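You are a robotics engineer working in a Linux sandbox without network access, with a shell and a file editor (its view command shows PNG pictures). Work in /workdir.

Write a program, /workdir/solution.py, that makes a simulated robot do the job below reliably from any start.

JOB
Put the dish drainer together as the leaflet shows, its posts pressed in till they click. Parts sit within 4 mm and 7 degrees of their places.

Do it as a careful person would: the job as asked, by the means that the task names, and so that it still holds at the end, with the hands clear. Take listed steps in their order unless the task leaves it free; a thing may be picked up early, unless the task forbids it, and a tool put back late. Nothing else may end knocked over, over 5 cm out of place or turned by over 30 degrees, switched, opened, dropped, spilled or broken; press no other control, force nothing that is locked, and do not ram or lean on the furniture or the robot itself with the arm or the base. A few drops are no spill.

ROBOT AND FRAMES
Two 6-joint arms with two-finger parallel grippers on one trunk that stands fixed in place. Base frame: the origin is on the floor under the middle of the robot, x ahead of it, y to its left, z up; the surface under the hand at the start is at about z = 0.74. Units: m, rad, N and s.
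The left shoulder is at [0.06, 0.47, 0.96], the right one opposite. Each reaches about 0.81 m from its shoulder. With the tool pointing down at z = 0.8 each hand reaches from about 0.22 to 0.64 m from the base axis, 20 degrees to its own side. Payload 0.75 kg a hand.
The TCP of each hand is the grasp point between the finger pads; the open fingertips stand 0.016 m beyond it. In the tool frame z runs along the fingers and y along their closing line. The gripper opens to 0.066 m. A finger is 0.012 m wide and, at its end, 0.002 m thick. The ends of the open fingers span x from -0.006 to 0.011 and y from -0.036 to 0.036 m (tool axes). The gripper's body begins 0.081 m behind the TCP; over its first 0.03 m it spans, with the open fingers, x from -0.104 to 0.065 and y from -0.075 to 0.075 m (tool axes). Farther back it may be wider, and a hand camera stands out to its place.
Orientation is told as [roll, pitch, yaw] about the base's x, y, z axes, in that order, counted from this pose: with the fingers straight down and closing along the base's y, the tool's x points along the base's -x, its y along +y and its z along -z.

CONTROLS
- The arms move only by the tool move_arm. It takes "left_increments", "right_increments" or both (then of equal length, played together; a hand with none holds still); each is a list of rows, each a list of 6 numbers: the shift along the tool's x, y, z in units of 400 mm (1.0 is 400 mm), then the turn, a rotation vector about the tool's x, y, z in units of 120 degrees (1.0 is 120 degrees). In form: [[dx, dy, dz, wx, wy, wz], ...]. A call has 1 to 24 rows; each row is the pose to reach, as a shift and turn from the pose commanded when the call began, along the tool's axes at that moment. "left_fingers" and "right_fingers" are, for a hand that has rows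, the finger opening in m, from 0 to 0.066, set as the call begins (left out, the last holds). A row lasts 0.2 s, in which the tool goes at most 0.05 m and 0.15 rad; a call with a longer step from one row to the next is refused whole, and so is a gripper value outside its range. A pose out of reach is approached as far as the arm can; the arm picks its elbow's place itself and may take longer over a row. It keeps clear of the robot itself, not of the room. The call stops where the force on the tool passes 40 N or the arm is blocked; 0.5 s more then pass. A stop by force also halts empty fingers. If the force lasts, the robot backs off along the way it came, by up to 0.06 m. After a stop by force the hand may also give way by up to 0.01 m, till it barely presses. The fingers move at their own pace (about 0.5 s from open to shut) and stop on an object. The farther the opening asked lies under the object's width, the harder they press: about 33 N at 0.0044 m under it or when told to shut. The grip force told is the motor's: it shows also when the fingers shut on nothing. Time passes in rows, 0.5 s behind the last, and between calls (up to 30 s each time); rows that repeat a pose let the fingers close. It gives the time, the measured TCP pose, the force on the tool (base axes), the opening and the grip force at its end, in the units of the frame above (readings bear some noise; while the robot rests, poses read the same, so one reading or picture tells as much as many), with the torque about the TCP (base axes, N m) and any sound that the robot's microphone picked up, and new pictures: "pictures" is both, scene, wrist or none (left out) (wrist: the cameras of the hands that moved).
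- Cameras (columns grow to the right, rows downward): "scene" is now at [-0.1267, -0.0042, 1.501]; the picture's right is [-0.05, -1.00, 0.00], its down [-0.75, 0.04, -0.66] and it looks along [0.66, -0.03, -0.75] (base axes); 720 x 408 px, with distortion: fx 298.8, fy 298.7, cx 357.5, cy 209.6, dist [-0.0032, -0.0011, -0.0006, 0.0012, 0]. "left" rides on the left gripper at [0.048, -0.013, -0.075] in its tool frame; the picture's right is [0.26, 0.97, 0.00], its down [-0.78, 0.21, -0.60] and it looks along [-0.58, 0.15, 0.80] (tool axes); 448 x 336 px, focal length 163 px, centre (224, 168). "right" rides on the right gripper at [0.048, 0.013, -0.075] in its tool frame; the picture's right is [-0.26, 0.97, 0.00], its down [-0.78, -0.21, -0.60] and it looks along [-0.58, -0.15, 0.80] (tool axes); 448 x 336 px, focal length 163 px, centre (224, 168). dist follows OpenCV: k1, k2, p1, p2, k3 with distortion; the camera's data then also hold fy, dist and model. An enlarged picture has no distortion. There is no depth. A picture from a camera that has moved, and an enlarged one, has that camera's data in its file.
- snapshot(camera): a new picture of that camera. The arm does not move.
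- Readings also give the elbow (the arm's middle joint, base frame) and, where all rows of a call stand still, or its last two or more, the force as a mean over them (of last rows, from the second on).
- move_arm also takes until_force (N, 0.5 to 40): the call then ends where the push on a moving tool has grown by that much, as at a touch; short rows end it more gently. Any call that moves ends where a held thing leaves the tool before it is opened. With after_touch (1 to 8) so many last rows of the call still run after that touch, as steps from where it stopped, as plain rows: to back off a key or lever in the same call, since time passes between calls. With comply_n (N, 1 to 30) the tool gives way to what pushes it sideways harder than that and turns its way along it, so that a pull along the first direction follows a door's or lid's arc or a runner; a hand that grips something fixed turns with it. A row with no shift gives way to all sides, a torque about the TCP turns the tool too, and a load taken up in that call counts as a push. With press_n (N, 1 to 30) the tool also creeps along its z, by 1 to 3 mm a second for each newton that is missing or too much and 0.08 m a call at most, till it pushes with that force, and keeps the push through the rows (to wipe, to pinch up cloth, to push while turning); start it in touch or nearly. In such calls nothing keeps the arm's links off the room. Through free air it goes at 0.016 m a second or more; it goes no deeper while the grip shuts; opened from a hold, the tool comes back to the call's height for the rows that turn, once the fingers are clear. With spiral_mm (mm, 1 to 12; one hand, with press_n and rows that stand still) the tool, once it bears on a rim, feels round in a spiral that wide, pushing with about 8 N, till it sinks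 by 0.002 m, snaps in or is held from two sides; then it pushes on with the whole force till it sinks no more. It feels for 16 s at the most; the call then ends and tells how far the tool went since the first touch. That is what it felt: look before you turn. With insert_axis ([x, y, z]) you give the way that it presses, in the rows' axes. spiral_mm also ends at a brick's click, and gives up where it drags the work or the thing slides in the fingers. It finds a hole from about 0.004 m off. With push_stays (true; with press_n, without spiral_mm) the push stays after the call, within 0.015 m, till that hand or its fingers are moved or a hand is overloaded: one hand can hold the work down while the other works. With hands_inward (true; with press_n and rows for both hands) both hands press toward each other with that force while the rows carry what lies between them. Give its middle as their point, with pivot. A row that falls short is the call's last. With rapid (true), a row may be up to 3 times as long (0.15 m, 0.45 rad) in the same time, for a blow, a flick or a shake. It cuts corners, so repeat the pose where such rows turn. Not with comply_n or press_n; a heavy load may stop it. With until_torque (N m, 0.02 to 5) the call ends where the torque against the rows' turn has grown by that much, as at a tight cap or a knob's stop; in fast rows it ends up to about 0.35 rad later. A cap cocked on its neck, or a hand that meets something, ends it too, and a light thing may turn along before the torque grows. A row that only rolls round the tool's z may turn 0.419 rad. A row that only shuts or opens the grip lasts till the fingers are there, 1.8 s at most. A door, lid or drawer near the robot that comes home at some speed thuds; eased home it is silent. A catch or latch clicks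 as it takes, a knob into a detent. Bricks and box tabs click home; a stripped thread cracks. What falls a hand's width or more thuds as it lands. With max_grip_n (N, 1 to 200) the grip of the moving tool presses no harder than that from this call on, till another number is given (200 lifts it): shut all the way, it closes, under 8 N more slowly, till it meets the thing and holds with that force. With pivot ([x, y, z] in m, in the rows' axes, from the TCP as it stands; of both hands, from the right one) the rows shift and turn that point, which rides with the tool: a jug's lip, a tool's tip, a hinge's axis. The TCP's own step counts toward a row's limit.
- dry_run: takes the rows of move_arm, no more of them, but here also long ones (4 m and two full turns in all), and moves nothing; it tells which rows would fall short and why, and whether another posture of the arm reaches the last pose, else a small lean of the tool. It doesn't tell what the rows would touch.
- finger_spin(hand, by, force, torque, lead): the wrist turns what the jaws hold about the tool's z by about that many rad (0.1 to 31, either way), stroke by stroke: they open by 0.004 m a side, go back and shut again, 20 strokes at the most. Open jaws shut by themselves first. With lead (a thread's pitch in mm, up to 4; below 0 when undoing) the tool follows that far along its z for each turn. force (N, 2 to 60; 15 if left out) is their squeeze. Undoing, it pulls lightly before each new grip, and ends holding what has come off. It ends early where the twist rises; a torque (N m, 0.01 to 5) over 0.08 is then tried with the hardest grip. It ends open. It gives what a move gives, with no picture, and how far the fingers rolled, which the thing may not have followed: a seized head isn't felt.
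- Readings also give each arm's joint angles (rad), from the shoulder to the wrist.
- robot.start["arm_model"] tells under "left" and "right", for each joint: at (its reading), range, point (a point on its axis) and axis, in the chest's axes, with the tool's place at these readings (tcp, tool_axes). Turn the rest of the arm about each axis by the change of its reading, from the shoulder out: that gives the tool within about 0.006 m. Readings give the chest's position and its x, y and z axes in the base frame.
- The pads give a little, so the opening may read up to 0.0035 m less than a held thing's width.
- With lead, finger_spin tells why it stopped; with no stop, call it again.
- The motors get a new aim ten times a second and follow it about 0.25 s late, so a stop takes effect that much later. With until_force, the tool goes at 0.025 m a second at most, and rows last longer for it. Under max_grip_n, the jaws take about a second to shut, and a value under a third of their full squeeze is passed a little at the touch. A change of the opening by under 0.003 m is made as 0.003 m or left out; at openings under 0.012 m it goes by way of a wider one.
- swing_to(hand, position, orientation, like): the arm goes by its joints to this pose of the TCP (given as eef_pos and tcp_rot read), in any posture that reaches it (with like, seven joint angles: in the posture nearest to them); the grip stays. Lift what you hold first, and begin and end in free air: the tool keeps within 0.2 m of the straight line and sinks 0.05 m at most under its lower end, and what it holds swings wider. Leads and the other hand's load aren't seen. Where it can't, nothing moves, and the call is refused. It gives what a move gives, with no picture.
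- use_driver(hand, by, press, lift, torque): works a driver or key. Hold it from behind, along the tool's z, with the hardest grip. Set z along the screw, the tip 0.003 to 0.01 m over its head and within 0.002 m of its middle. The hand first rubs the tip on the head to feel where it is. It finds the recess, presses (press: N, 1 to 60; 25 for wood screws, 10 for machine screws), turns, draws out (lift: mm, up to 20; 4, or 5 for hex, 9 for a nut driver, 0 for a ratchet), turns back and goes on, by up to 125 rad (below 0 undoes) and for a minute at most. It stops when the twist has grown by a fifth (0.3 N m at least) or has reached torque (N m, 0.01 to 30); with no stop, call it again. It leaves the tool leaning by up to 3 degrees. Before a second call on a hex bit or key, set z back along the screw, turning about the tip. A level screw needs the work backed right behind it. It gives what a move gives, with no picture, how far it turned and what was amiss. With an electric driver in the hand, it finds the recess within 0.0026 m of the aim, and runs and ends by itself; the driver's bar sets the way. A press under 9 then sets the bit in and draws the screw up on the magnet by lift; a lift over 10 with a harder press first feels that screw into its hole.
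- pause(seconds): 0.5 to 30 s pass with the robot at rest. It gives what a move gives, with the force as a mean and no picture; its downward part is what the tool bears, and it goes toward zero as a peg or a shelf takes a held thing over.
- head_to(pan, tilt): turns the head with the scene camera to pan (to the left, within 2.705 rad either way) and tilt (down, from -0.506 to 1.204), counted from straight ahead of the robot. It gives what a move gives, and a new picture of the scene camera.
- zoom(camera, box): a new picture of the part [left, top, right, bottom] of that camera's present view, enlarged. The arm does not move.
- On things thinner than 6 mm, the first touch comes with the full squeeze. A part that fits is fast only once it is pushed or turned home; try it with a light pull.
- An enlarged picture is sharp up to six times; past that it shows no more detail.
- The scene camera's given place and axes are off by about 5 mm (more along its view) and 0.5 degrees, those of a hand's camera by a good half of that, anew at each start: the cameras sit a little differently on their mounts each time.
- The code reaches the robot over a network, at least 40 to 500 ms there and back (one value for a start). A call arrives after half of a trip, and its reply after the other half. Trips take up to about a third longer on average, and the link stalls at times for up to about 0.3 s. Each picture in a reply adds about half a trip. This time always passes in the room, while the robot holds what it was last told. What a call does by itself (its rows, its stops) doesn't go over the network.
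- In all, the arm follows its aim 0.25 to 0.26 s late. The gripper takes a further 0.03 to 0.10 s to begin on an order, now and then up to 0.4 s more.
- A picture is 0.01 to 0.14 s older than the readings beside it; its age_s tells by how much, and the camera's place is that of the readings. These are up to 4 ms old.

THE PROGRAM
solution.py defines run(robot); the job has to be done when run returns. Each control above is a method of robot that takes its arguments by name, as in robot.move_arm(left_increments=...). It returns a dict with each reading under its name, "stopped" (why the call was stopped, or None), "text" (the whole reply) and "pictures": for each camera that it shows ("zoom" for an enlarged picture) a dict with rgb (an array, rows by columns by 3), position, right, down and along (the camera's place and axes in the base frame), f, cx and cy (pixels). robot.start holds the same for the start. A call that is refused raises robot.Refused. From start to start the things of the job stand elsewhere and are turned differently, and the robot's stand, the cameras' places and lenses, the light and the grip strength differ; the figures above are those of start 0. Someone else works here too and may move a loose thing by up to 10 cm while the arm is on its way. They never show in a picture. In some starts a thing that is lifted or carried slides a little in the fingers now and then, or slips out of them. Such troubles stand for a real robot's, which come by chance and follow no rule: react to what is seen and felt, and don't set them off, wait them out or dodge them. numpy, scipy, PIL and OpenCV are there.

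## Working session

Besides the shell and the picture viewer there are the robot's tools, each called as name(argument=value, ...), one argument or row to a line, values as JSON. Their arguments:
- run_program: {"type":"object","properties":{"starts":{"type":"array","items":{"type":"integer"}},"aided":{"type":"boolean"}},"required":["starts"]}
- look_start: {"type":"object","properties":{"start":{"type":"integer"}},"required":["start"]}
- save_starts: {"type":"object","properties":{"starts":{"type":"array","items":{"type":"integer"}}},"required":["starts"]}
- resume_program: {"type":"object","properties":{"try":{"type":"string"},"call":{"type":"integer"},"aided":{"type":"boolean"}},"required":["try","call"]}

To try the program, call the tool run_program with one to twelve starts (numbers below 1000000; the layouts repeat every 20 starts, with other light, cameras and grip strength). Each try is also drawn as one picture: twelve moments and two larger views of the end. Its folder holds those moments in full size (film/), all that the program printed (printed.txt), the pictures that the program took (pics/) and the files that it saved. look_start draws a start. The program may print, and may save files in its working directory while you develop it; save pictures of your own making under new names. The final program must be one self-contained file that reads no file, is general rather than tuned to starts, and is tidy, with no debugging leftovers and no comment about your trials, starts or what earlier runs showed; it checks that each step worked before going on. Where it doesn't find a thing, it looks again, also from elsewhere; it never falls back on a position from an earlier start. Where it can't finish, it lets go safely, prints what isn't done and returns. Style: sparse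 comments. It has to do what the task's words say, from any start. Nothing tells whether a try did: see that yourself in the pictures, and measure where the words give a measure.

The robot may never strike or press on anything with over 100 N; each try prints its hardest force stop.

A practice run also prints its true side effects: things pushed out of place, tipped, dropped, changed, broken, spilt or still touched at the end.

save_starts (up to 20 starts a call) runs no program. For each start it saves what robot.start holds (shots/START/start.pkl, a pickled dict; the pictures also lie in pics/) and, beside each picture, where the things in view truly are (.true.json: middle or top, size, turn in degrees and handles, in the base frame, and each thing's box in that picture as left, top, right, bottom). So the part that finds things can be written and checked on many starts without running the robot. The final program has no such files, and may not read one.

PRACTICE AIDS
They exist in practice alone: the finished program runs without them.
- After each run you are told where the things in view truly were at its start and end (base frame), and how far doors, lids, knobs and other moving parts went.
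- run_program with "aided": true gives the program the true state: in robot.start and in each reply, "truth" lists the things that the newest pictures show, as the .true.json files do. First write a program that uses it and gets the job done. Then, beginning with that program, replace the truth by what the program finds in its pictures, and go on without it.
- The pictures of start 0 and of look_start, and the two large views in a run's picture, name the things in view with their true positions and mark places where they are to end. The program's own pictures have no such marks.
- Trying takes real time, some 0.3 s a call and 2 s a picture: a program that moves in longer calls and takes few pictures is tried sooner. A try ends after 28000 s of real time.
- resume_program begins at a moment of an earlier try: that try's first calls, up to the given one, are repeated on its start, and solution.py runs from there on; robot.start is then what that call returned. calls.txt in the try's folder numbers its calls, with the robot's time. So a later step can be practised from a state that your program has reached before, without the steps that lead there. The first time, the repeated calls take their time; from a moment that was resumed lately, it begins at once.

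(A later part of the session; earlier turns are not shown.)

```bash
cd /workdir/dev; sed -n 385,410p s1_core.py; sed -n 1,15p s2_models.py; cat s3_belief.py s4_rig.py
```

```text
            self.x = self.x + Z[S.argmax()] * self.sigma
        return self

    def refine(self, reaches=(4, 3, 2, 2, 1.5)):
        scale = np.where(self.sigma > 0, self.sigma, 1)
        for reach in reaches:
            sights = self.seen()
            if not sights:
                self.support = 0.0
                break
            A = np.vstack([(s.jacobian(self.x, self.sigma) * s.normal[:, :, None]).sum(1) for s in sights])
            found = [s.offsets(reach) for s in sights]
            d, clear = (np.concatenate(c) for c in zip(*found))
            trust = np.concatenate([s.weight / (1 + (0.25 * MM * s.view.f / s.depth) ** 2) for s in sights])
            z = np.zeros(len(scale))
            for _ in range(5):
                w = trust * clear / (1 + ((d - A @ z) / (0.35 * reach)) ** 2) ** 2
                H = A.T @ (A * w[:, None]) + np.eye(len(z))
                z = np.linalg.solve(H, A.T @ (w * d) - self.x / scale)
            self.x = self.x + z * self.sigma
            self.cov = np.linalg.inv(H) * np.outer(self.sigma, self.sigma)
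            hits = clear * (np.abs(d - A @ z) < 1.2)
            self.support, self.count = hits.mean(), len(hits)
            for s, h in zip(sights, np.split(hits, np.cumsum([len(s.E) for s in sights])[:-1])):
                s.hits = h
        return self


# ---------------------------------------------------------------- the gripper

def mm(*v):
    return np.array(v, float) * MM


def slab(lo, hi, step=5):
    """Points on the surface of a box given in mm."""
    axes = [np.linspace(a, b, int(np.ceil((b - a) / step)) + 1) for a, b in zip(lo, hi)]
    P = np.stack(np.meshgrid(*axes), -1).reshape(-1, 3)
    return P[((P == lo) | (P == hi)).any(1)] * MM




# ---------------------------------------------------------------- belief

def spread_of(shift_mm, turn_deg):
    return np.r_[np.broadcast_to(shift_mm, 3) * MM, np.broadcast_to(turn_deg, 3) * DEG]


class Belief:
    """One Gaussian over the calibrations (vectors) and the poses of things (frames)."""

    def __init__(self):
        self.value, self.index, self.cov = {}, {}, np.zeros((0, 0))

    def put(self, key, value, sigma):
        sigma = np.asarray(sigma, float)
        if key not in self.index:
            self.index[key] = slice(len(self.cov), len(self.cov) + len(sigma))
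            self.cov = np.pad(self.cov, (0, len(sigma)))
        i = self.index[key]
        self.value[key] = value
        self.cov[i, :] = self.cov[:, i] = 0
        self.cov[i, i] = np.diag(sigma ** 2) if sigma.ndim == 1 else sigma

    def loosen(self, key, sigma):
        i = self.index[key]
        self.cov[i, i] += np.diag(sigma ** 2) if sigma.ndim == 1 else sigma

    def sigma(self, key):
        return np.sqrt(np.diag(self.cov)[self.index[key]])

    def stepped(self, key, dx):
        v = self.value[key]
        return nudged(v, dx) if v.ndim == 2 else v + dx

    def jacobian(self, pose, keys):
        H = np.zeros((6, len(self.cov)))
        T = pose(self.value)
        for key in keys:
            i = self.index[key]
            for k, e in enumerate(np.eye(i.stop - i.start)):
                D = pose({**self.value, key: self.stepped(key, 1e-4 * e)})
                W = D[:3, :3] @ T[:3, :3].T
                H[:, i.start + k] = 1e4 * np.r_[D[:3, 3] - T[:3, 3], (W - W.T)[[2, 0, 1], [1, 2, 0]] / 2]
        return T, H

    def absorb(self, H, root, fit):
        """Takes in a fit of the quantity H.state + noise = root.x."""
        gain = np.linalg.solve(root, H @ self.cov).T
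        dx = gain @ fit.x
        self.cov = self.cov - gain @ (np.eye(len(fit.x)) - fit.cov) @ gain.T
        for key, i in self.index.items():
            self.value[key] = self.stepped(key, dx[i])

    def snapshot(self):
        return dict(self.value), self.cov.copy()

    def restore(self, saved):
        self.value.update(saved[0])
        n = len(saved[1])
        self.cov[:n, :] = self.cov[:, :n] = 0
        self.cov[:n, :n] = saved[1]


# ---------------------------------------------------------------- arms

JOINTS = [0, 1, 3, 4, 5, 6]


class Chain:
    """Kinematics of one arm as its motors tell it."""

    def __init__(self, model, chest):
        self.range = np.array(model["range"])[JOINTS]
        axis, point = unit(np.array(model["axis"])[JOINTS]), np.array(model["point"])[JOINTS] + chest
        T = np.eye(4)
        axes, points = [], []
        for a, p, q in zip(axis, point, np.array(model["at"])[JOINTS]):
            axes.append(T[:3, :3] @ a)
            points.append(apply(T, p))
            R = rot(-q * a)
            T = T @ frame(p - R @ p, R)
        T = T @ frame(np.array(model["tcp"]) + chest, Rotation.from_matrix(np.array(model["tool_axes"]).T).as_matrix())
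        self.sign = np.sign([a[k] for a, k in zip(axes, (2, 1, 1, 2, 1, 2))])
        self.shoulder = points[1]
        self.upper = (points[2] - points[1]) * (1, 0, 1)
        self.fore = norm(points[4] - points[2])
        self.hand = norm(T[:3, 3] - points[4])
        self.tool = np.round(T[:3, :3])

    def links(self, q):
        a = q * self.sign
        R = rot(a[0] * EZ) @ rot(a[1] * EY)
        elbow = self.shoulder + R @ self.upper
        R = R @ rot(a[2] * EY)
        wrist = elbow + self.fore * R[:, 2]
        R = R @ rot(a[3] * EZ) @ rot(a[4] * EY) @ rot(a[5] * EZ)
        return elbow, wrist, frame(wrist + self.hand * R[:, 2], R @ self.tool)

    def forward(self, q):
        return self.links(q)[2]

    def inverse(self, T):
        """Joints for one pose or a stack of them (elbow up, wrist bent down), and the wrist's distance."""
        d = T[..., :3, 3] - self.hand * T[..., :3, 2] - self.shoulder
        l1, l2, far = norm(self.upper), self.fore, norm(d)
        waist = np.arctan2(d[..., 1], d[..., 0])
        aim = np.arctan2(np.hypot(d[..., 0], d[..., 1]), d[..., 2])
        upper = aim - np.arccos(np.clip((l1 ** 2 + far ** 2 - l2 ** 2) / (2 * l1 * far), -1, 1))
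        fore = aim + np.arccos(np.clip((l2 ** 2 + far ** 2 - l1 ** 2) / (2 * l2 * far), -1, 1))
        upper = upper - np.arctan2(self.upper[0], self.upper[2])
        arm = Rotation.from_euler("ZY", np.c_[np.ravel(waist), np.ravel(fore)]).as_matrix().reshape(T[..., :3, :3].shape)
        W = np.swapaxes(arm, -1, -2) @ T[..., :3, :3] @ self.tool.T
        roll, spin = np.arctan2(W[..., 1, 2], W[..., 0, 2]), np.arctan2(W[..., 2, 1], -W[..., 2, 0])
        bend = np.arccos(np.clip(W[..., 2, 2], -1, 1))
        return np.stack([waist, upper, fore - upper, roll, bend, spin], -1) * self.sign, far


class Arm:
    """An arm whose true pose is its reading corrected by joint offsets and a shift of its base.

    Friction and sag keep each joint behind its command by a lead, which lies outside SLACK while it moves.
    """
    SLACK = {1: (-0.024, 0.007, 0.008), 2: (-0.003, 0.002, 0.002), 4: (-0.002, 0.002, 0.002)}
    STIFFNESS = np.array([200, 300, 200, 50, 90, 15])

    def __init__(self, side, start, belief):
        self.name, self.belief, self.holder = side, belief, None
        self.out = 1 if side == "left" else -1
        self.wall = 0.595 if side == "left" else 0.7
        self.chain = Chain(start["arm_model"][side], np.array(start["chest position"]))
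        belief.put(side, np.zeros(15), np.r_[np.array([1.2, 0.6, 0.6, 3, 2.5, 3]) * DEG, [5 * MM] * 3, spread_of((2, 2, 4), 0.4)])
        self.read(start)
        self.whole = View(start["pictures"][side])
        self.mount = inv(self.reading) @ self.whole.told
        self.command = self.reading
        self.lead = np.zeros(6)
        self.ratings = {}

    def read(self, reply):
        side = self.name
        R = Rotation.from_euler("xyz", reply[side + "_tcp_rot"]).as_matrix() @ DOWN
        self.reading = frame(reply[side + "_eef_pos"], R)
        self.q = self.chain.inverse(self.reading)[0]
        self.force = np.array(reply.get(side + "_mean force", reply[side + "_ft_force"]), float)
        self.width = reply[side + "_grip_width"]

    def true(self, q, values=None):
        cal = (values or self.belief.value)[self.name]
        T = self.chain.forward(q + cal[:6])
        T[:3, 3] += cal[6:9]
        return T

    @property
    def pose(self):
        return self.true(self.q)

    def lens(self, values):
        return self.mount @ twist(values[self.name][9:])

    def joints(self, T):
        cal = self.belief.value[self.name]
        T = np.array(T)
        T[..., :3, 3] -= cal[6:9]
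        q, far = self.chain.inverse(T)
        return q - cal[:6], far

    def comfort(self, T):
        """Joints for the pose or poses, and a cost that is infinite out of reach."""
        q, far = self.joints(T)
        lo, hi = self.chain.range.T
        ok = ((q > lo + 0.05) & (q < hi - 0.05)).all(-1) & (far < 0.596) & (far > 0.16)
        ok &= (q[..., 4] > 0.25) & (np.abs(q[..., 3]) < 1.45) & (np.abs(q[..., 0]) < 2.0)
        ok &= self.out * apply_each(T, -self.chain.hand * EZ)[..., 1] < self.wall - 0.085
        cost = (np.maximum(far - 0.565, 0) / 0.03) ** 2 + 0.4 * q[..., 3] ** 2 + (np.maximum(0.6 - q[..., 4], 0) / 0.35) ** 2
        return q, np.where(ok, cost, np.inf)

    def slope(self, point):
        """How the tool's `point` and its orientation move with each joint."""
        here = self.pose @ frame(point)
        return 1e4 * np.array([gap(here, self.true(self.q + 1e-4 * u) @ frame(point)) for u in np.eye(6)]).T

    def taken_up(self, step):
        """The commands' lead with the slack against `step` taken up."""
        lead = self.lead.copy()
        for j, (down, up, play) in self.SLACK.items():
            if step[j] > (8e-4 if j == 1 else 2e-3) and lead[j] < up - play:
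                lead[j] = up
            if step[j] < -2e-3 and lead[j] > down + play:
                lead[j] = down
        return lead

    def rows(self, path):
        """The poses to command so that the joints go through `path`."""
        poses, at = [self.command], self.q
        self.lead = np.clip(self.lead, -np.array([2, 25, 5, 5, 7, 3]) * 1e-3, np.array([2, 8, 8, 5, 2, 3]) * 1e-3)
        for q in path:
            self.lead = self.taken_up(q - at)
            poses += self.bridge(poses[-1], self.chain.forward(q + self.lead))
            at = q
        return poses[1:]

    @staticmethod
    def bridge(A, B):
        x = gap(A, B)
        n = int(max(norm(x[:3]) / 0.048, norm(x[3:]) / 0.145)) + 1
        return [nudged(A, x * k / n) for k in range(1, n + 1)]

    def miss(self, T, point):
        return gap(self.pose @ frame(point), T @ frame(point))

    def step_for(self, wish, point, scale=spread_of(0.5, 0.4), freedom=(0.05,) * 6):
        """The joint step that best moves the tool's `point` by `wish`."""
        J = self.slope(point) / scale[:, None]
        return np.linalg.solve(J.T @ J + np.diag(np.power(freedom, -2)), J.T @ (wish / scale))


# ---------------------------------------------------------------- moving and looking

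class Trouble(Exception):
    """A step went wrong; `thing` may not be where it was believed."""

    def __init__(self, message, thing=None):
        super().__init__(message)
        self.thing = thing


class Thing:
    """Its pose is kept relative to its holder: an arm, another thing, or None for the room."""

    def __init__(self, name, shape):
        self.name, self.shape = name, shape
        self.known = self.clicked = False
        self.holder = self.seat = self.grasp = None

    def chain(self):
        links = [self]
        while links[-1].holder:
            links.append(links[-1].holder)
        return links


class Rig:
    """The robot's calls, and what its pictures tell about where things are."""

    def __init__(self, robot):
        self.robot = robot
        self.belief = Belief()
        self.belief.put("scene", np.zeros(6), spread_of(7, 0.6))
        self.arms = {side: Arm(side, robot.start, self.belief) for side in ("left", "right")}
        self.scene = View(robot.start["pictures"]["scene"])
        self.things = []
        self.clicks = 0

    def take(self, reply):
        for arm in self.arms.values():
            arm.read(reply)
        self.clicks += any(word in str(reply.get("heard")) for word in ("snap", "click"))
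        return reply

    def held(self, arm):
        return next((t for t in self.things if t.holder is arm), None)

    def lose(self, part):
        self.put(part, self.where(part), spread_of(5, 5))
        part.known, part.seat = False, None

    def check_grips(self):
        for arm in self.arms.values():
            part = self.held(arm)
            if part and arm.width < max(part.grasp.width - 5 * MM, 0.8 * MM):
                self.lose(part)
                raise Trouble("the %s has slipped out of the fingers" % part.name, part)

    def send(self, poses, hold=0, width=None, **options):
        """Commands each arm in `poses` through its list; returns why the motion stopped, if it did."""
        total = max(map(len, poses.values())) + hold
        for first in range(0, total, 24):
            call = dict(options)
            for arm, P in poses.items():
                P = (P + P[-1:] * total)[first:min(first + 24, total)]
                steps = [untwist(inv(arm.command) @ T) / np.repeat([0.4, 120 * DEG], 3) for T in P]
                call[arm.name + "_increments"] = np.round(steps, 7).tolist()
                if width is not None and first == 0:
                    call[arm.name + "_fingers"] = float(np.clip(width, 0, 0.066))
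                arm.command = P[-1]
            reply = self.take(self.robot.move_arm(**call))
            for arm in self.arms.values():
                if reply["stopped"] and arm in poses:
                    arm.command = arm.reading
                arm.lead = arm.chain.inverse(arm.command)[0] - arm.q
            self.check_grips()
            if reply["stopped"]:
                return reply["stopped"]
        return None

    def follow(self, arm, path, **options):
        """Takes the arm through a list of joint angles."""
        before = arm.q
        stopped = self.send({arm: arm.rows(path)}, hold=1, **options)
        self.belief.loosen(arm.name, np.r_[[2e-4] * 6, [0.3 * MM] * 3, np.zeros(6)] * np.sqrt(norm(arm.q - before)))
        return stopped

    @staticmethod
    def eased(n):
        t = np.arange(1, n + 1) / n
        return t * t * (3 - 2 * t)

    def joint_line(self, arm, q0, q1, pace=0.028):
        x = gap(arm.chain.forward(q0), arm.chain.forward(q1))
        n = int(max(norm(x[:3]) / pace, norm(x[3:]) / 0.09, np.abs(q1 - q0).max() / 0.1)) + 2
        return [q0 + (q1 - q0) * t for t in self.eased(n)]

    def nudge(self, arm, step, hold=0, **options):
        """Adds a step to the joint commands, so that what a joint lags behind is kept."""
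        lead = arm.taken_up(step)
        x = gap(arm.reading, arm.chain.forward(arm.q + step))
        n = 2 + int(max(norm(x[:3]) / 0.005, norm(x[3:]) / 0.03))
        poses = [arm.command]
        for t in np.arange(1, n + 1) / n:
            poses += arm.bridge(poses[-1], arm.chain.forward(arm.q + lead + t * step))
        return self.send({arm: poses[1:]}, hold, **options)

    def glide(self, arm, T, point=np.zeros(3), stride=0.015, within=0.003):
        """Takes the tool's `point` straight to its place in T, step by step; True once it is there."""
        way = arm.miss(T, point)[:3]
        for _ in range(int(norm(way) / stride) + 9):
            miss = arm.miss(T, point)
            if norm(miss[:3] * (1, 1, 0.7)) < within and norm(miss[3:]) < 7 * within:
                return True
            ahead = miss[:3] @ unit(way)
            wish = 0.7 * miss
            wish[:3] += unit(way) * (np.clip(0.9 * ahead, -stride, stride) - 0.7 * ahead)
            if self.nudge(arm, arm.step_for(wish, point)) or -arm.force @ unit(way) > 14:
                note("  glide blocked", arm.force)  # DEV
                break
        return False

    def push(self, arm, point, force):
        """Adds to the commands what makes the tool's `point` push with `force` more."""
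        step = arm.slope(point)[:3].T @ force / arm.STIFFNESS
        return self.send({arm: arm.bridge(arm.command, arm.chain.forward(arm.q + arm.lead + step))}, hold=2)

    def relax(self, arm):
        self.follow(arm, [arm.q])

    def grip(self, arm, width, rows=4, **options):
        return self.send({arm: [arm.command]}, hold=rows, width=width, **options)

    def put(self, thing, T, sigma, holder=None):
        """Sets the thing's pose in the room, and what it rides on."""
        thing.holder, thing.known = holder, True
        self.belief.put(thing.name, inv(self.where(holder)) @ T, sigma)

    def where(self, thing, values=None):
        values = values or self.belief.value
        if thing is None:
            return np.eye(4)
        if isinstance(thing, Arm):
            return thing.true(thing.q, values)
        return self.where(thing.holder, values) @ values[thing.name]

    def hull(self, thing):
        return apply(self.where(thing), thing.shape.hull)

    def eye(self, camera, values=None):
        values = values or self.belief.value
        if camera == "scene":
            return nudged(self.scene.told, values["scene"])
        arm = self.arms[camera]
        return arm.true(arm.q, values) @ arm.lens(values)

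    def view(self, camera, picture):
        view = View(picture)
        view.camera, view.pose = camera, self.eye(camera)
        return view

    def zoom(self, camera, points, margin=0.02, most=5.5):
        """An enlarged picture that holds the world points, as far as the camera sees them."""
        whole = self.scene if camera == "scene" else self.arms[camera].whole
        P = apply(inv(self.eye(camera)), points)
        size = np.array([whole.w, whole.h], float)
        uv, pad = whole.pixels(P), margin * whole.f / np.maximum(P[:, 2:], 0.05)
        lo, hi = np.clip((uv - pad).min(0), 0, size), np.clip((uv + pad).max(0), 0, size)
        share = min(max(((hi - lo) / size).max(), 1 / most), 0.95)
        middle = np.clip((lo + hi) / 2, share * size / 2, size - share * size / 2)
        window = np.r_[middle - share * size / 2, middle + share * size / 2]
        return self.view(camera, self.robot.zoom(camera=camera, box=window.round(1).tolist())["pictures"]["zoom"])

    def robot_solids(self, camera):
        solids = []
        for side, arm in self.arms.items():
            solids += placed(arm.pose, Gripper.fingers(arm.width) + (Gripper.body if side != camera else []))
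            elbow, wrist, _ = arm.chain.links(arm.q)
            solids.append(rod(elbow, wrist, 0.035))
        return solids

    def blockers(self, view, but):
        solids = self.robot_solids(view.camera)
        for other in self.things:
            if other.known and other not in but:
                solids += placed(self.where(other), other.shape.solids)
        return placed(inv(self.eye(view.camera)), solids)

    def prior(self, view, thing):
        """The thing in the camera's frame, its slope by the state, and the noise beside the state."""
        camera = view.camera
        if thing.holder and thing.holder.name == camera:
            def pose(values):
                return inv(thing.holder.lens(values)) @ values[thing.name]
            shake = spread_of(0.05, 0.02)
        else:
            def pose(values):
                return inv(self.eye(camera, values)) @ self.where(thing, values)
            shake = spread_of(0.1, 0.005) if camera == "scene" else spread_of(0.2, 0.08)
        T, H = self.belief.jacobian(pose, {camera} | {link.name for link in thing.chain()})
        lever = np.eye(6)
        lever[:3, 3:] = np.cross(T[:3, 3], np.eye(3))
        noise = lever @ np.diag(shake ** 2) @ lever.T + np.diag(spread_of((0.2, 0.2, 0.2 + 1.5 * norm(T[:3, 3])), 0.12) ** 2)
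        return T, H, noise

    def match(self, views, thing, slack=None, tries=1500):
        """Fits the thing to the views, starting from the belief widened by `slack`; `accept` takes the result in."""
        priors = [self.prior(view, thing) for view in views]
        H = np.vstack([p[1] for p in priors])
        slack = np.zeros((6, 6)) if slack is None else slack
        own = H[:, self.belief.index[thing.name]]
        S = H @ self.belief.cov @ H.T + own @ slack @ own.T + block_diag(*[p[2] for p in priors])
        root = np.linalg.cholesky(S)
        sights = [Sight(view, thing.shape.visible, lambda x, T=p[0], L=root[6 * k:6 * k + 6]: nudged(T, L @ x), self.blockers(view, [thing]))
                  for k, (view, p) in enumerate(zip(views, priors))]
        fit = Fit(sights, np.ones(len(root))).find(tries)

        def accept():
            self.belief.loosen(thing.name, slack)
            self.belief.absorb(H, root, fit)
        fit.accept = accept
        return fit

    def play(self, thing, shift_mm, turn_deg, point=None):
        """A covariance for a thing that shifts and turns about `point`, by amounts along its own axes."""
        R = self.belief.value[thing.name][:3, :3]
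        L = block_diag(R, R)
        L[:3, 3:] = np.cross(R.T, -R @ (thing.shape.middle if point is None else point)).T
        return L @ np.diag(spread_of(shift_mm, turn_deg) ** 2) @ L.T

    def observe(self, views, thing, *slacks, gain=0.05):
        """Updates the thing from the views, allowing it ever more play till it fits well."""
        best = None
        for k, slack in enumerate(slacks or [None]):
            fit = self.match(views, thing, slack, 1500 * (k + 1))
            note("  see", thing.name, [v.camera for v in views], k, fit)  # DEV
            if fit.count > 20 and fit.support > (best.support + gain if best else thing.shape.trust):
                best = fit
                if fit.support > thing.shape.trust + 0.14:
                    break
        if best:
            best.accept()
        return best is not None

    def calibrate_fingers(self, arm):
        view = self.zoom(arm.name, apply(arm.pose, mm((0, -45, 0), (0, 45, 0), (0, 0, 16))), 0.012)
        T, H = self.belief.jacobian(lambda values: inv(arm.lens(values)), [arm.name])
        root = np.linalg.cholesky(H @ self.belief.cov @ H.T + np.diag(spread_of(0.3, 0.3) ** 2))
        edges = Gripper.edges(arm.width)
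        fit = Fit([Sight(view, lambda eye: edges, lambda x: nudged(T, root @ x))], np.ones(6)).find(3000)
        note("  fingers", arm.name, fit)  # DEV
        if fit.support > 0.7:
            self.belief.absorb(H, root, fit)
        return fit.support > 0.7
```

```bash
cd /workdir/dev; cat s6_find.py; cat f5.py f7.py st.py d_log.py
```

```text
# ---------------------------------------------------------------- finding things

def moved_edges(T, E):
    return np.c_[apply(T, E[:, :3]), E[:, 3:6] @ T[:3, :3].T, E[:, 6:9] @ T[:3, :3].T, E[:, 9:]]


def on_table(P):
    return (P[..., 0] > 0.17) & (P[..., 0] < 0.8) & (np.abs(P[..., 1]) < 0.66)


def scan(view, edges, shape, rests, keep):
    """The places on the table where a shape's edges meet most of the picture's."""
    radius = norm(shape.hull - shape.middle).max()
    centre = view.on_level((view.w / 2, view.h / 2), TABLE)[0]
    per_metre = view.f / norm(centre - view.pose[:3, 3])
    spread = min((4, 8, 16), key=lambda s: abs(np.log(s / per_metre / max(0.006, 0.07 * radius))))
    grid = np.mgrid[0:view.w:0.7 * spread, 0:view.h:0.7 * spread].reshape(2, -1).T
    back, found = inv(view.pose), []
    for rest, period in rests:
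        middle = apply(rest, shape.middle)
        places = view.on_level(grid, middle[2])
        places = places[on_table(places) & (view.rays(grid)[:, 2] < -0.2)]
        if not len(places):
            continue
        at = places.mean(0)
        shifts = ((places - at) @ back[:3, :3].T).astype(np.float32)
        for yaw in np.linspace(0, period, int(period * radius * per_metre / spread / 1.3) + 1, endpoint=False):
            T = flat(*at, yaw) @ frame(-middle) @ rest
            sight = Sight(view, edges, lambda x: back @ T)
            if sight.prepare(None) < 10:
                continue
            rows = slice(None, None, 1 + len(sight.E) // 110)
            P = apply(back @ T, sight.E[rows, :3]).astype(np.float32)
            score = np.concatenate([sight.evidence(view.pixels(P + some[:, None]), spread, rows)
                                    for some in np.array_split(shifts, 1 + len(shifts) // 1500)]) / len(P)
            for _ in range(2):
                k = score.argmax()
                found.append((score[k], frame(places[k] - at) @ T))
                score[norm(places - places[k]) < 0.025] = -1
    best = []
    for score, T in sorted(found, key=lambda c: -c[0]):
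        if len(best) < keep and all(norm(apply(T, shape.hull) - apply(U, shape.hull)).max() > 0.025 for _, U in best):
            best.append((score, T))
    return best


class Finder(Planner):
    def outline(self, thing):
        """The edges of a thing and of what stands in it."""
        members = [(t.shape, self.belief.value[t.name]) for t in self.things if t.holder is thing]
        members.append((thing.shape, np.eye(4)))
        solids = [placed(T, shape.solids) for shape, T in members]

        def edges(eye):
            parts = [moved_edges(T, shape.visible(apply(inv(T), eye))) for shape, T in members]
            return np.vstack([E[~hidden(eye, E[:, :3], sum(solids[:k] + solids[k + 1:], []))] for k, E in enumerate(parts)])
        return edges

    def family(self, thing):
        return [t for t in self.things if thing in t.chain()]

    def overview(self):
        return [self.zoom("scene", [(x, y + s, TABLE) for x in (0.25, 0.72) for s in (-0.25, 0.25)], 0.0) for y in (0.33, 0.0, -0.33)]

    def candidates(self, thing, views, rests, loose):
        edges, shape, found = self.outline(thing), thing.shape, []
        rough = sorted(((score, T, view) for view in views for score, T in scan(view, edges, shape, rests, 5)), key=lambda c: -c[0])
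        for _, T, view in rough[:6]:
            def pose(x, T=T):
                return nudged(T @ frame(shape.middle), x) @ frame(-shape.middle)
            sight = Sight(view, edges, lambda x: inv(view.pose) @ pose(x), self.blockers(view, self.family(thing)))
            fit = Fit([sight], loose).search([8, 4, 2], 2000).refine()
            shown = fit.count / len(edges(apply(inv(pose(fit.x)), view.pose[:3, 3])))
            found.append((fit.support * min(1.0, 0.4 + shown), pose(fit.x)))
            note("  cand", thing.name, "%.2f" % _, found[-1][1][:3, 3], "%.0f" % (yaw_of(found[-1][1]) / DEG), fit)  # DEV
        return sorted(found, key=lambda c: -c[0])

    def locate(self, thing, views, fallen=False):
        """Looks for a thing on the table, and confirms it in a closer picture."""
        shape, camera = thing.shape, views[0].camera
        large = bool(shape.floors)
        loose = spread_of((8, 8, 3), (0.5, 0.5, 3)) if large else spread_of((8, 8, 6), (7, 7, 6))
        for view in views:
            view.pose, view.cache = self.eye(camera), {}
        for support, T in self.candidates(thing, views, shape.rests(fallen), loose)[:2]:
            if support < 0.7 * shape.trust:
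                break
            saved = self.belief.snapshot()
            if large:
                eye = self.eye(camera)[:3, 3]
                p = eye + (T[:3, 3] - eye) * (TABLE - eye[2]) / (T[2, 3] - eye[2])
                self.put(thing, flat(*p, yaw_of(T)), spread_of((15, 15, 0.3), (0.05, 0.05, 2)))
            else:
                self.put(thing, T, spread_of(6, 4))
            if self.observe([self.zoom(camera, self.hull(thing))], thing):
                for member in self.family(thing):
                    member.known = True
                return True
            self.belief.restore(saved)
        for member in self.family(thing):
            member.known = False
        return False

    def free_arms(self, p):
        return sorted((a for a in self.arms.values() if not self.held(a)), key=lambda a: norm(a.chain.shoulder - p))

    def seat_pose(self, seat):
        return self.where(seat.host) @ seat.pose

    def seated(self, part, seat):
        """The part's pose if it sat exactly in the seat."""
        return min(self.seat_pose(seat) @ part.shape.turns, key=lambda T: norm(gap(T, self.where(part))[3:]))

    def confirm(self, thing, arm=None):
        """Whether the thing is in its seat or about where it is believed, as seen from above and by the arm's camera."""
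        views = [self.zoom(camera, self.hull(thing)) for camera in ["scene"] + ([arm.name] if arm else [])]
        if thing.shape.floors:
            return self.observe(views, thing, self.play(thing, (1, 1, 0), (0, 0, 0.3)), self.play(thing, (8, 8, 0), (0, 0, 3)))
        if thing.seat:
            saved = self.belief.snapshot()
            self.put(thing, self.seated(thing, thing.seat), spread_of(0.9, 1.0), thing.seat.host)
            if self.observe(views, thing, None, self.play(thing, 4, 4), gain=0.12):
                return True
            self.belief.restore(saved)
        return self.observe(views, thing, self.play(thing, 0.7, 0.7), self.play(thing, 4, 4))

    def peer(self, arm, target):
        """Brings the hand's camera to look down at `target` from its own side."""
        T = self.aimed(arm, target + 0.14 * unit((arm.chain.shoulder - target) * (1, 1, 0)) + (1.06 - target[2]) * EZ, target)
        if T is not None:
            self.go(arm, T, 0.04)
        return T is not None

    def look_closer(self, thing):
        target = self.hull(thing).mean(0)
        for arm in self.free_arms(target):
            seen = self.peer(arm, target) and self.confirm(thing, arm)
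            self.go(arm, self.parking(arm), 0.04)
            if seen:
                return True
        return False

    def search(self, thing):
        """Looks all over the table, from above and then with the hands' cameras."""
        last = self.hull(thing).mean(0)
        fallen = thing.grasp is not None
        if self.locate(thing, self.overview(), fallen):
            return
        spots = [np.array([x, y, TABLE]) for x in (0.33, 0.52) for y in (-0.38, -0.13, 0.13, 0.38)]
        for spot in sorted(spots, key=lambda p: norm(p - last)):
            for arm in self.free_arms(spot)[:1]:
                self.go(self.other(arm), self.parking(self.other(arm)), 0.04)
                area = spot + corners((-0.16, -0.16, 0), (0.16, 0.16, 0.05))
                if self.peer(arm, spot) and self.locate(thing, [self.zoom(arm.name, area)], fallen):
                    return self.go(arm, self.parking(arm), 0.04)
        raise Trouble("the %s was not found" % thing.name)
from st import *
import glob
for run in ('023:38','023:27'):
    idx=sorted(int(s.split('_')[-1][:-4]) for s in glob.glob(folder(run)+'/state_*.pkl'))[-2]
    j=state(run,idx); p=j.dish; print(run,idx,j.where(p)[:3,3]*1e3,rotvec(j.where(p)[:3,:3])/DEG,j.belief.sigma(p.name)/spread_of(1,1), 'board',j.where(j.post_board)[:3,3]*1e3)
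    src=Access(j,p,j.where(p),0.02); tgt=j.access(p,j.places[p][0])
    for a in j.arms.values(): print(a.name,'src',j.easiest(a,src),'tgt',j.easiest(a,tgt))
    a=j.arms['right']
    for f,g in enumerate(p.shape.grasps):
        for s in range(2):
            if np.isfinite(src.reach[a][f,s]) and run[-2:]=='38':
                T=src.tools[f,s]; cl=[(round(Gripper.distance(apply(inv(T),apply(j.where(th),th.shape.cloud)),g.opening)/MM,1),th.name) for th in j.things if th is not p]; cl.append((round(src.room.floor(apply(T,Gripper.outline(g.opening)))/MM,1),'floor'))
                src.check(f,s); tgt.check(f,0); tgt.check(f,1)
                if sorted(cl)[0][0]>-3: print(f,s,g.pose[:3,3]/MM,sorted(cl)[:2],src.fit[f,s],tgt.cost(a)[f],j.rating(a,p.shape)[f])
# random placements of dish / cup: is there a plan?
from b2 import *
rng=np.random.default_rng(1); bad=0; N=0
which=sys.argv[1]
for n in (0,1,2,3,6,8,10,11,12,13,14,17,18,19):
    j=setup(n); j.__class__=J
    for parts,seats in j.steps[:1 if which=='dish' else 2]:
        for p,s in zip(parts,seats): j.put(p,j.seat_pose(s),np.zeros(6),j.base); p.seat=s
    p=j.dish if which=='dish' else j.cup; T0=j.where(p); res=[]
    for k in range(8):
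        while True:
            d=rng.uniform(-.1,.1,2)
            T=flat(*(T0[:2,3]+d),0.75,rng.uniform(0,6.3)); P=apply(T,p.shape.cloud)
            if norm(d)<.1 and T[0,3]>.25 and all(distance(P,placed(j.where(o),[o.shape.envelope] if o.shape.folds!=1 or o is j.base else o.shape.solids[:2]+o.shape.solids[3:]))>.006 for o in j.things if o is not p): break
        j.put(p,T,np.zeros(6)); c=j.plan(p,j.places[p][0])[0]; res.append('%.1f'%c+('' if c<99 else str(apply(inv(j.where(j.post_board)),T[:3,3])[:2].round(2))+'%.0f'%(wrap(yaw_of(T)-yaw_of(j.where(j.post_board)))/DEG))); N+=1; bad+=c>99
    print(n,*res,flush=True)
print(bad,N)
from off import *
import off
off.note=lambda *a:None
class U(pickle.Unpickler):
    def persistent_load(s,p): return None if p[0]=='log' else getattr(off,p[1])
def state(run,idx):
    j=U(open(folder(run)+'/state_%d.pkl'%idx,'rb')).load(); new={}
    for t in j.things: t.shape=new.setdefault(id(t.shape),type(t.shape)())
    for a in j.arms.values(): a.ratings={}
    return j


import pickle,time,traceback
np.set_printoptions(precision=2,suppress=True,linewidth=200)
NOTES=[]
def note(*a):
    t=' '.join('s%.2f n%d x%.1f'%(x.support,x.count,norm(x.x/np.where(x.sigma>0,x.sigma,1))) if isinstance(x,Fit) else str(x) for x in a)
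    NOTES.append('%4d %s'%(len(LOG.log)-1+OFFSET if LOG else 0,t))
    if not t.startswith(' ') and not t.startswith('FETCH') and not t.startswith('DELI') or not LOG: print(NOTES[-1])
LOG=None
class Logged:
    def __init__(s,r): s.r=r; s.start=r.start; s.Refused=r.Refused; s.log=[('start',{},r.start,None)]; s.rig=None; s.truth=r.start.get('truth')
    def __getattr__(s,name):
        def f(**k):
            st=(dict(s.rig.belief.value),{t.name:(t.holder and t.holder.name,t.known) for t in s.rig.things})
            r=getattr(s.r,name)(**k)
            if r.get('truth') and r.get('pictures'): s.truth=r['truth']
            s.log.append((name,k,{**r,'pictures':{c:{a:b for a,b in p.items() if a!='rgb'} for c,p in r.get('pictures',{}).items()}},st))
            odd=[l for l in r['text'].split('\n') if name=='move_arm' and not l.startswith(('left','right','clock','chest','head','stops so far','hardest press','stopped in'))]
            if odd or r.get('stopped'): note(' TEXT',r.get('stopped'),odd)
            return r
        return f
    def save(s):
        pickle.dump(s.log,open('log.pkl','wb')); open('notes.txt','w').write('\n'.join(NOTES)+'\n')
def main(job): job.assemble()
import io,types
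class _P(pickle.Pickler):
    def persistent_id(s,o):
        if isinstance(o,type) and globals().get(o.__name__) is o and o.__module__==Job.__module__: return ('c',o.__name__)
        if o is LOG: return ('log',)
        if isinstance(o,View): o.cache={}; o.rgb=None
class _U(pickle.Unpickler):
    def persistent_load(s,p): return LOG if p[0]=='log' else globals()[p[1]]
def checkpoint(job):
    if LOG: _P(open('state_%d.pkl'%(len(LOG.log)-1+OFFSET),'wb')).dump(job)
OFFSET=0; RESUME=None
def run(robot):
    global LOG,OFFSET
    LOG=Logged(robot); t=time.process_time()
    try:
        if RESUME:
            import glob
            job=_U(open('/workdir/runs/%s/state_%d.pkl'%RESUME,'rb')).load(); OFFSET=RESUME[1]
        else: job=Job(LOG)
        LOG.rig=job; main(job)
    except Exception: note('ERROR',' | '.join(l.strip() for l in traceback.format_exc().split('\n') if l.startswith('  File') or not l.startswith(' '))[-300:])
    finally: note('cpu %.0f calls %d'%(time.process_time()-t,len(LOG.log))); LOG.save()
```

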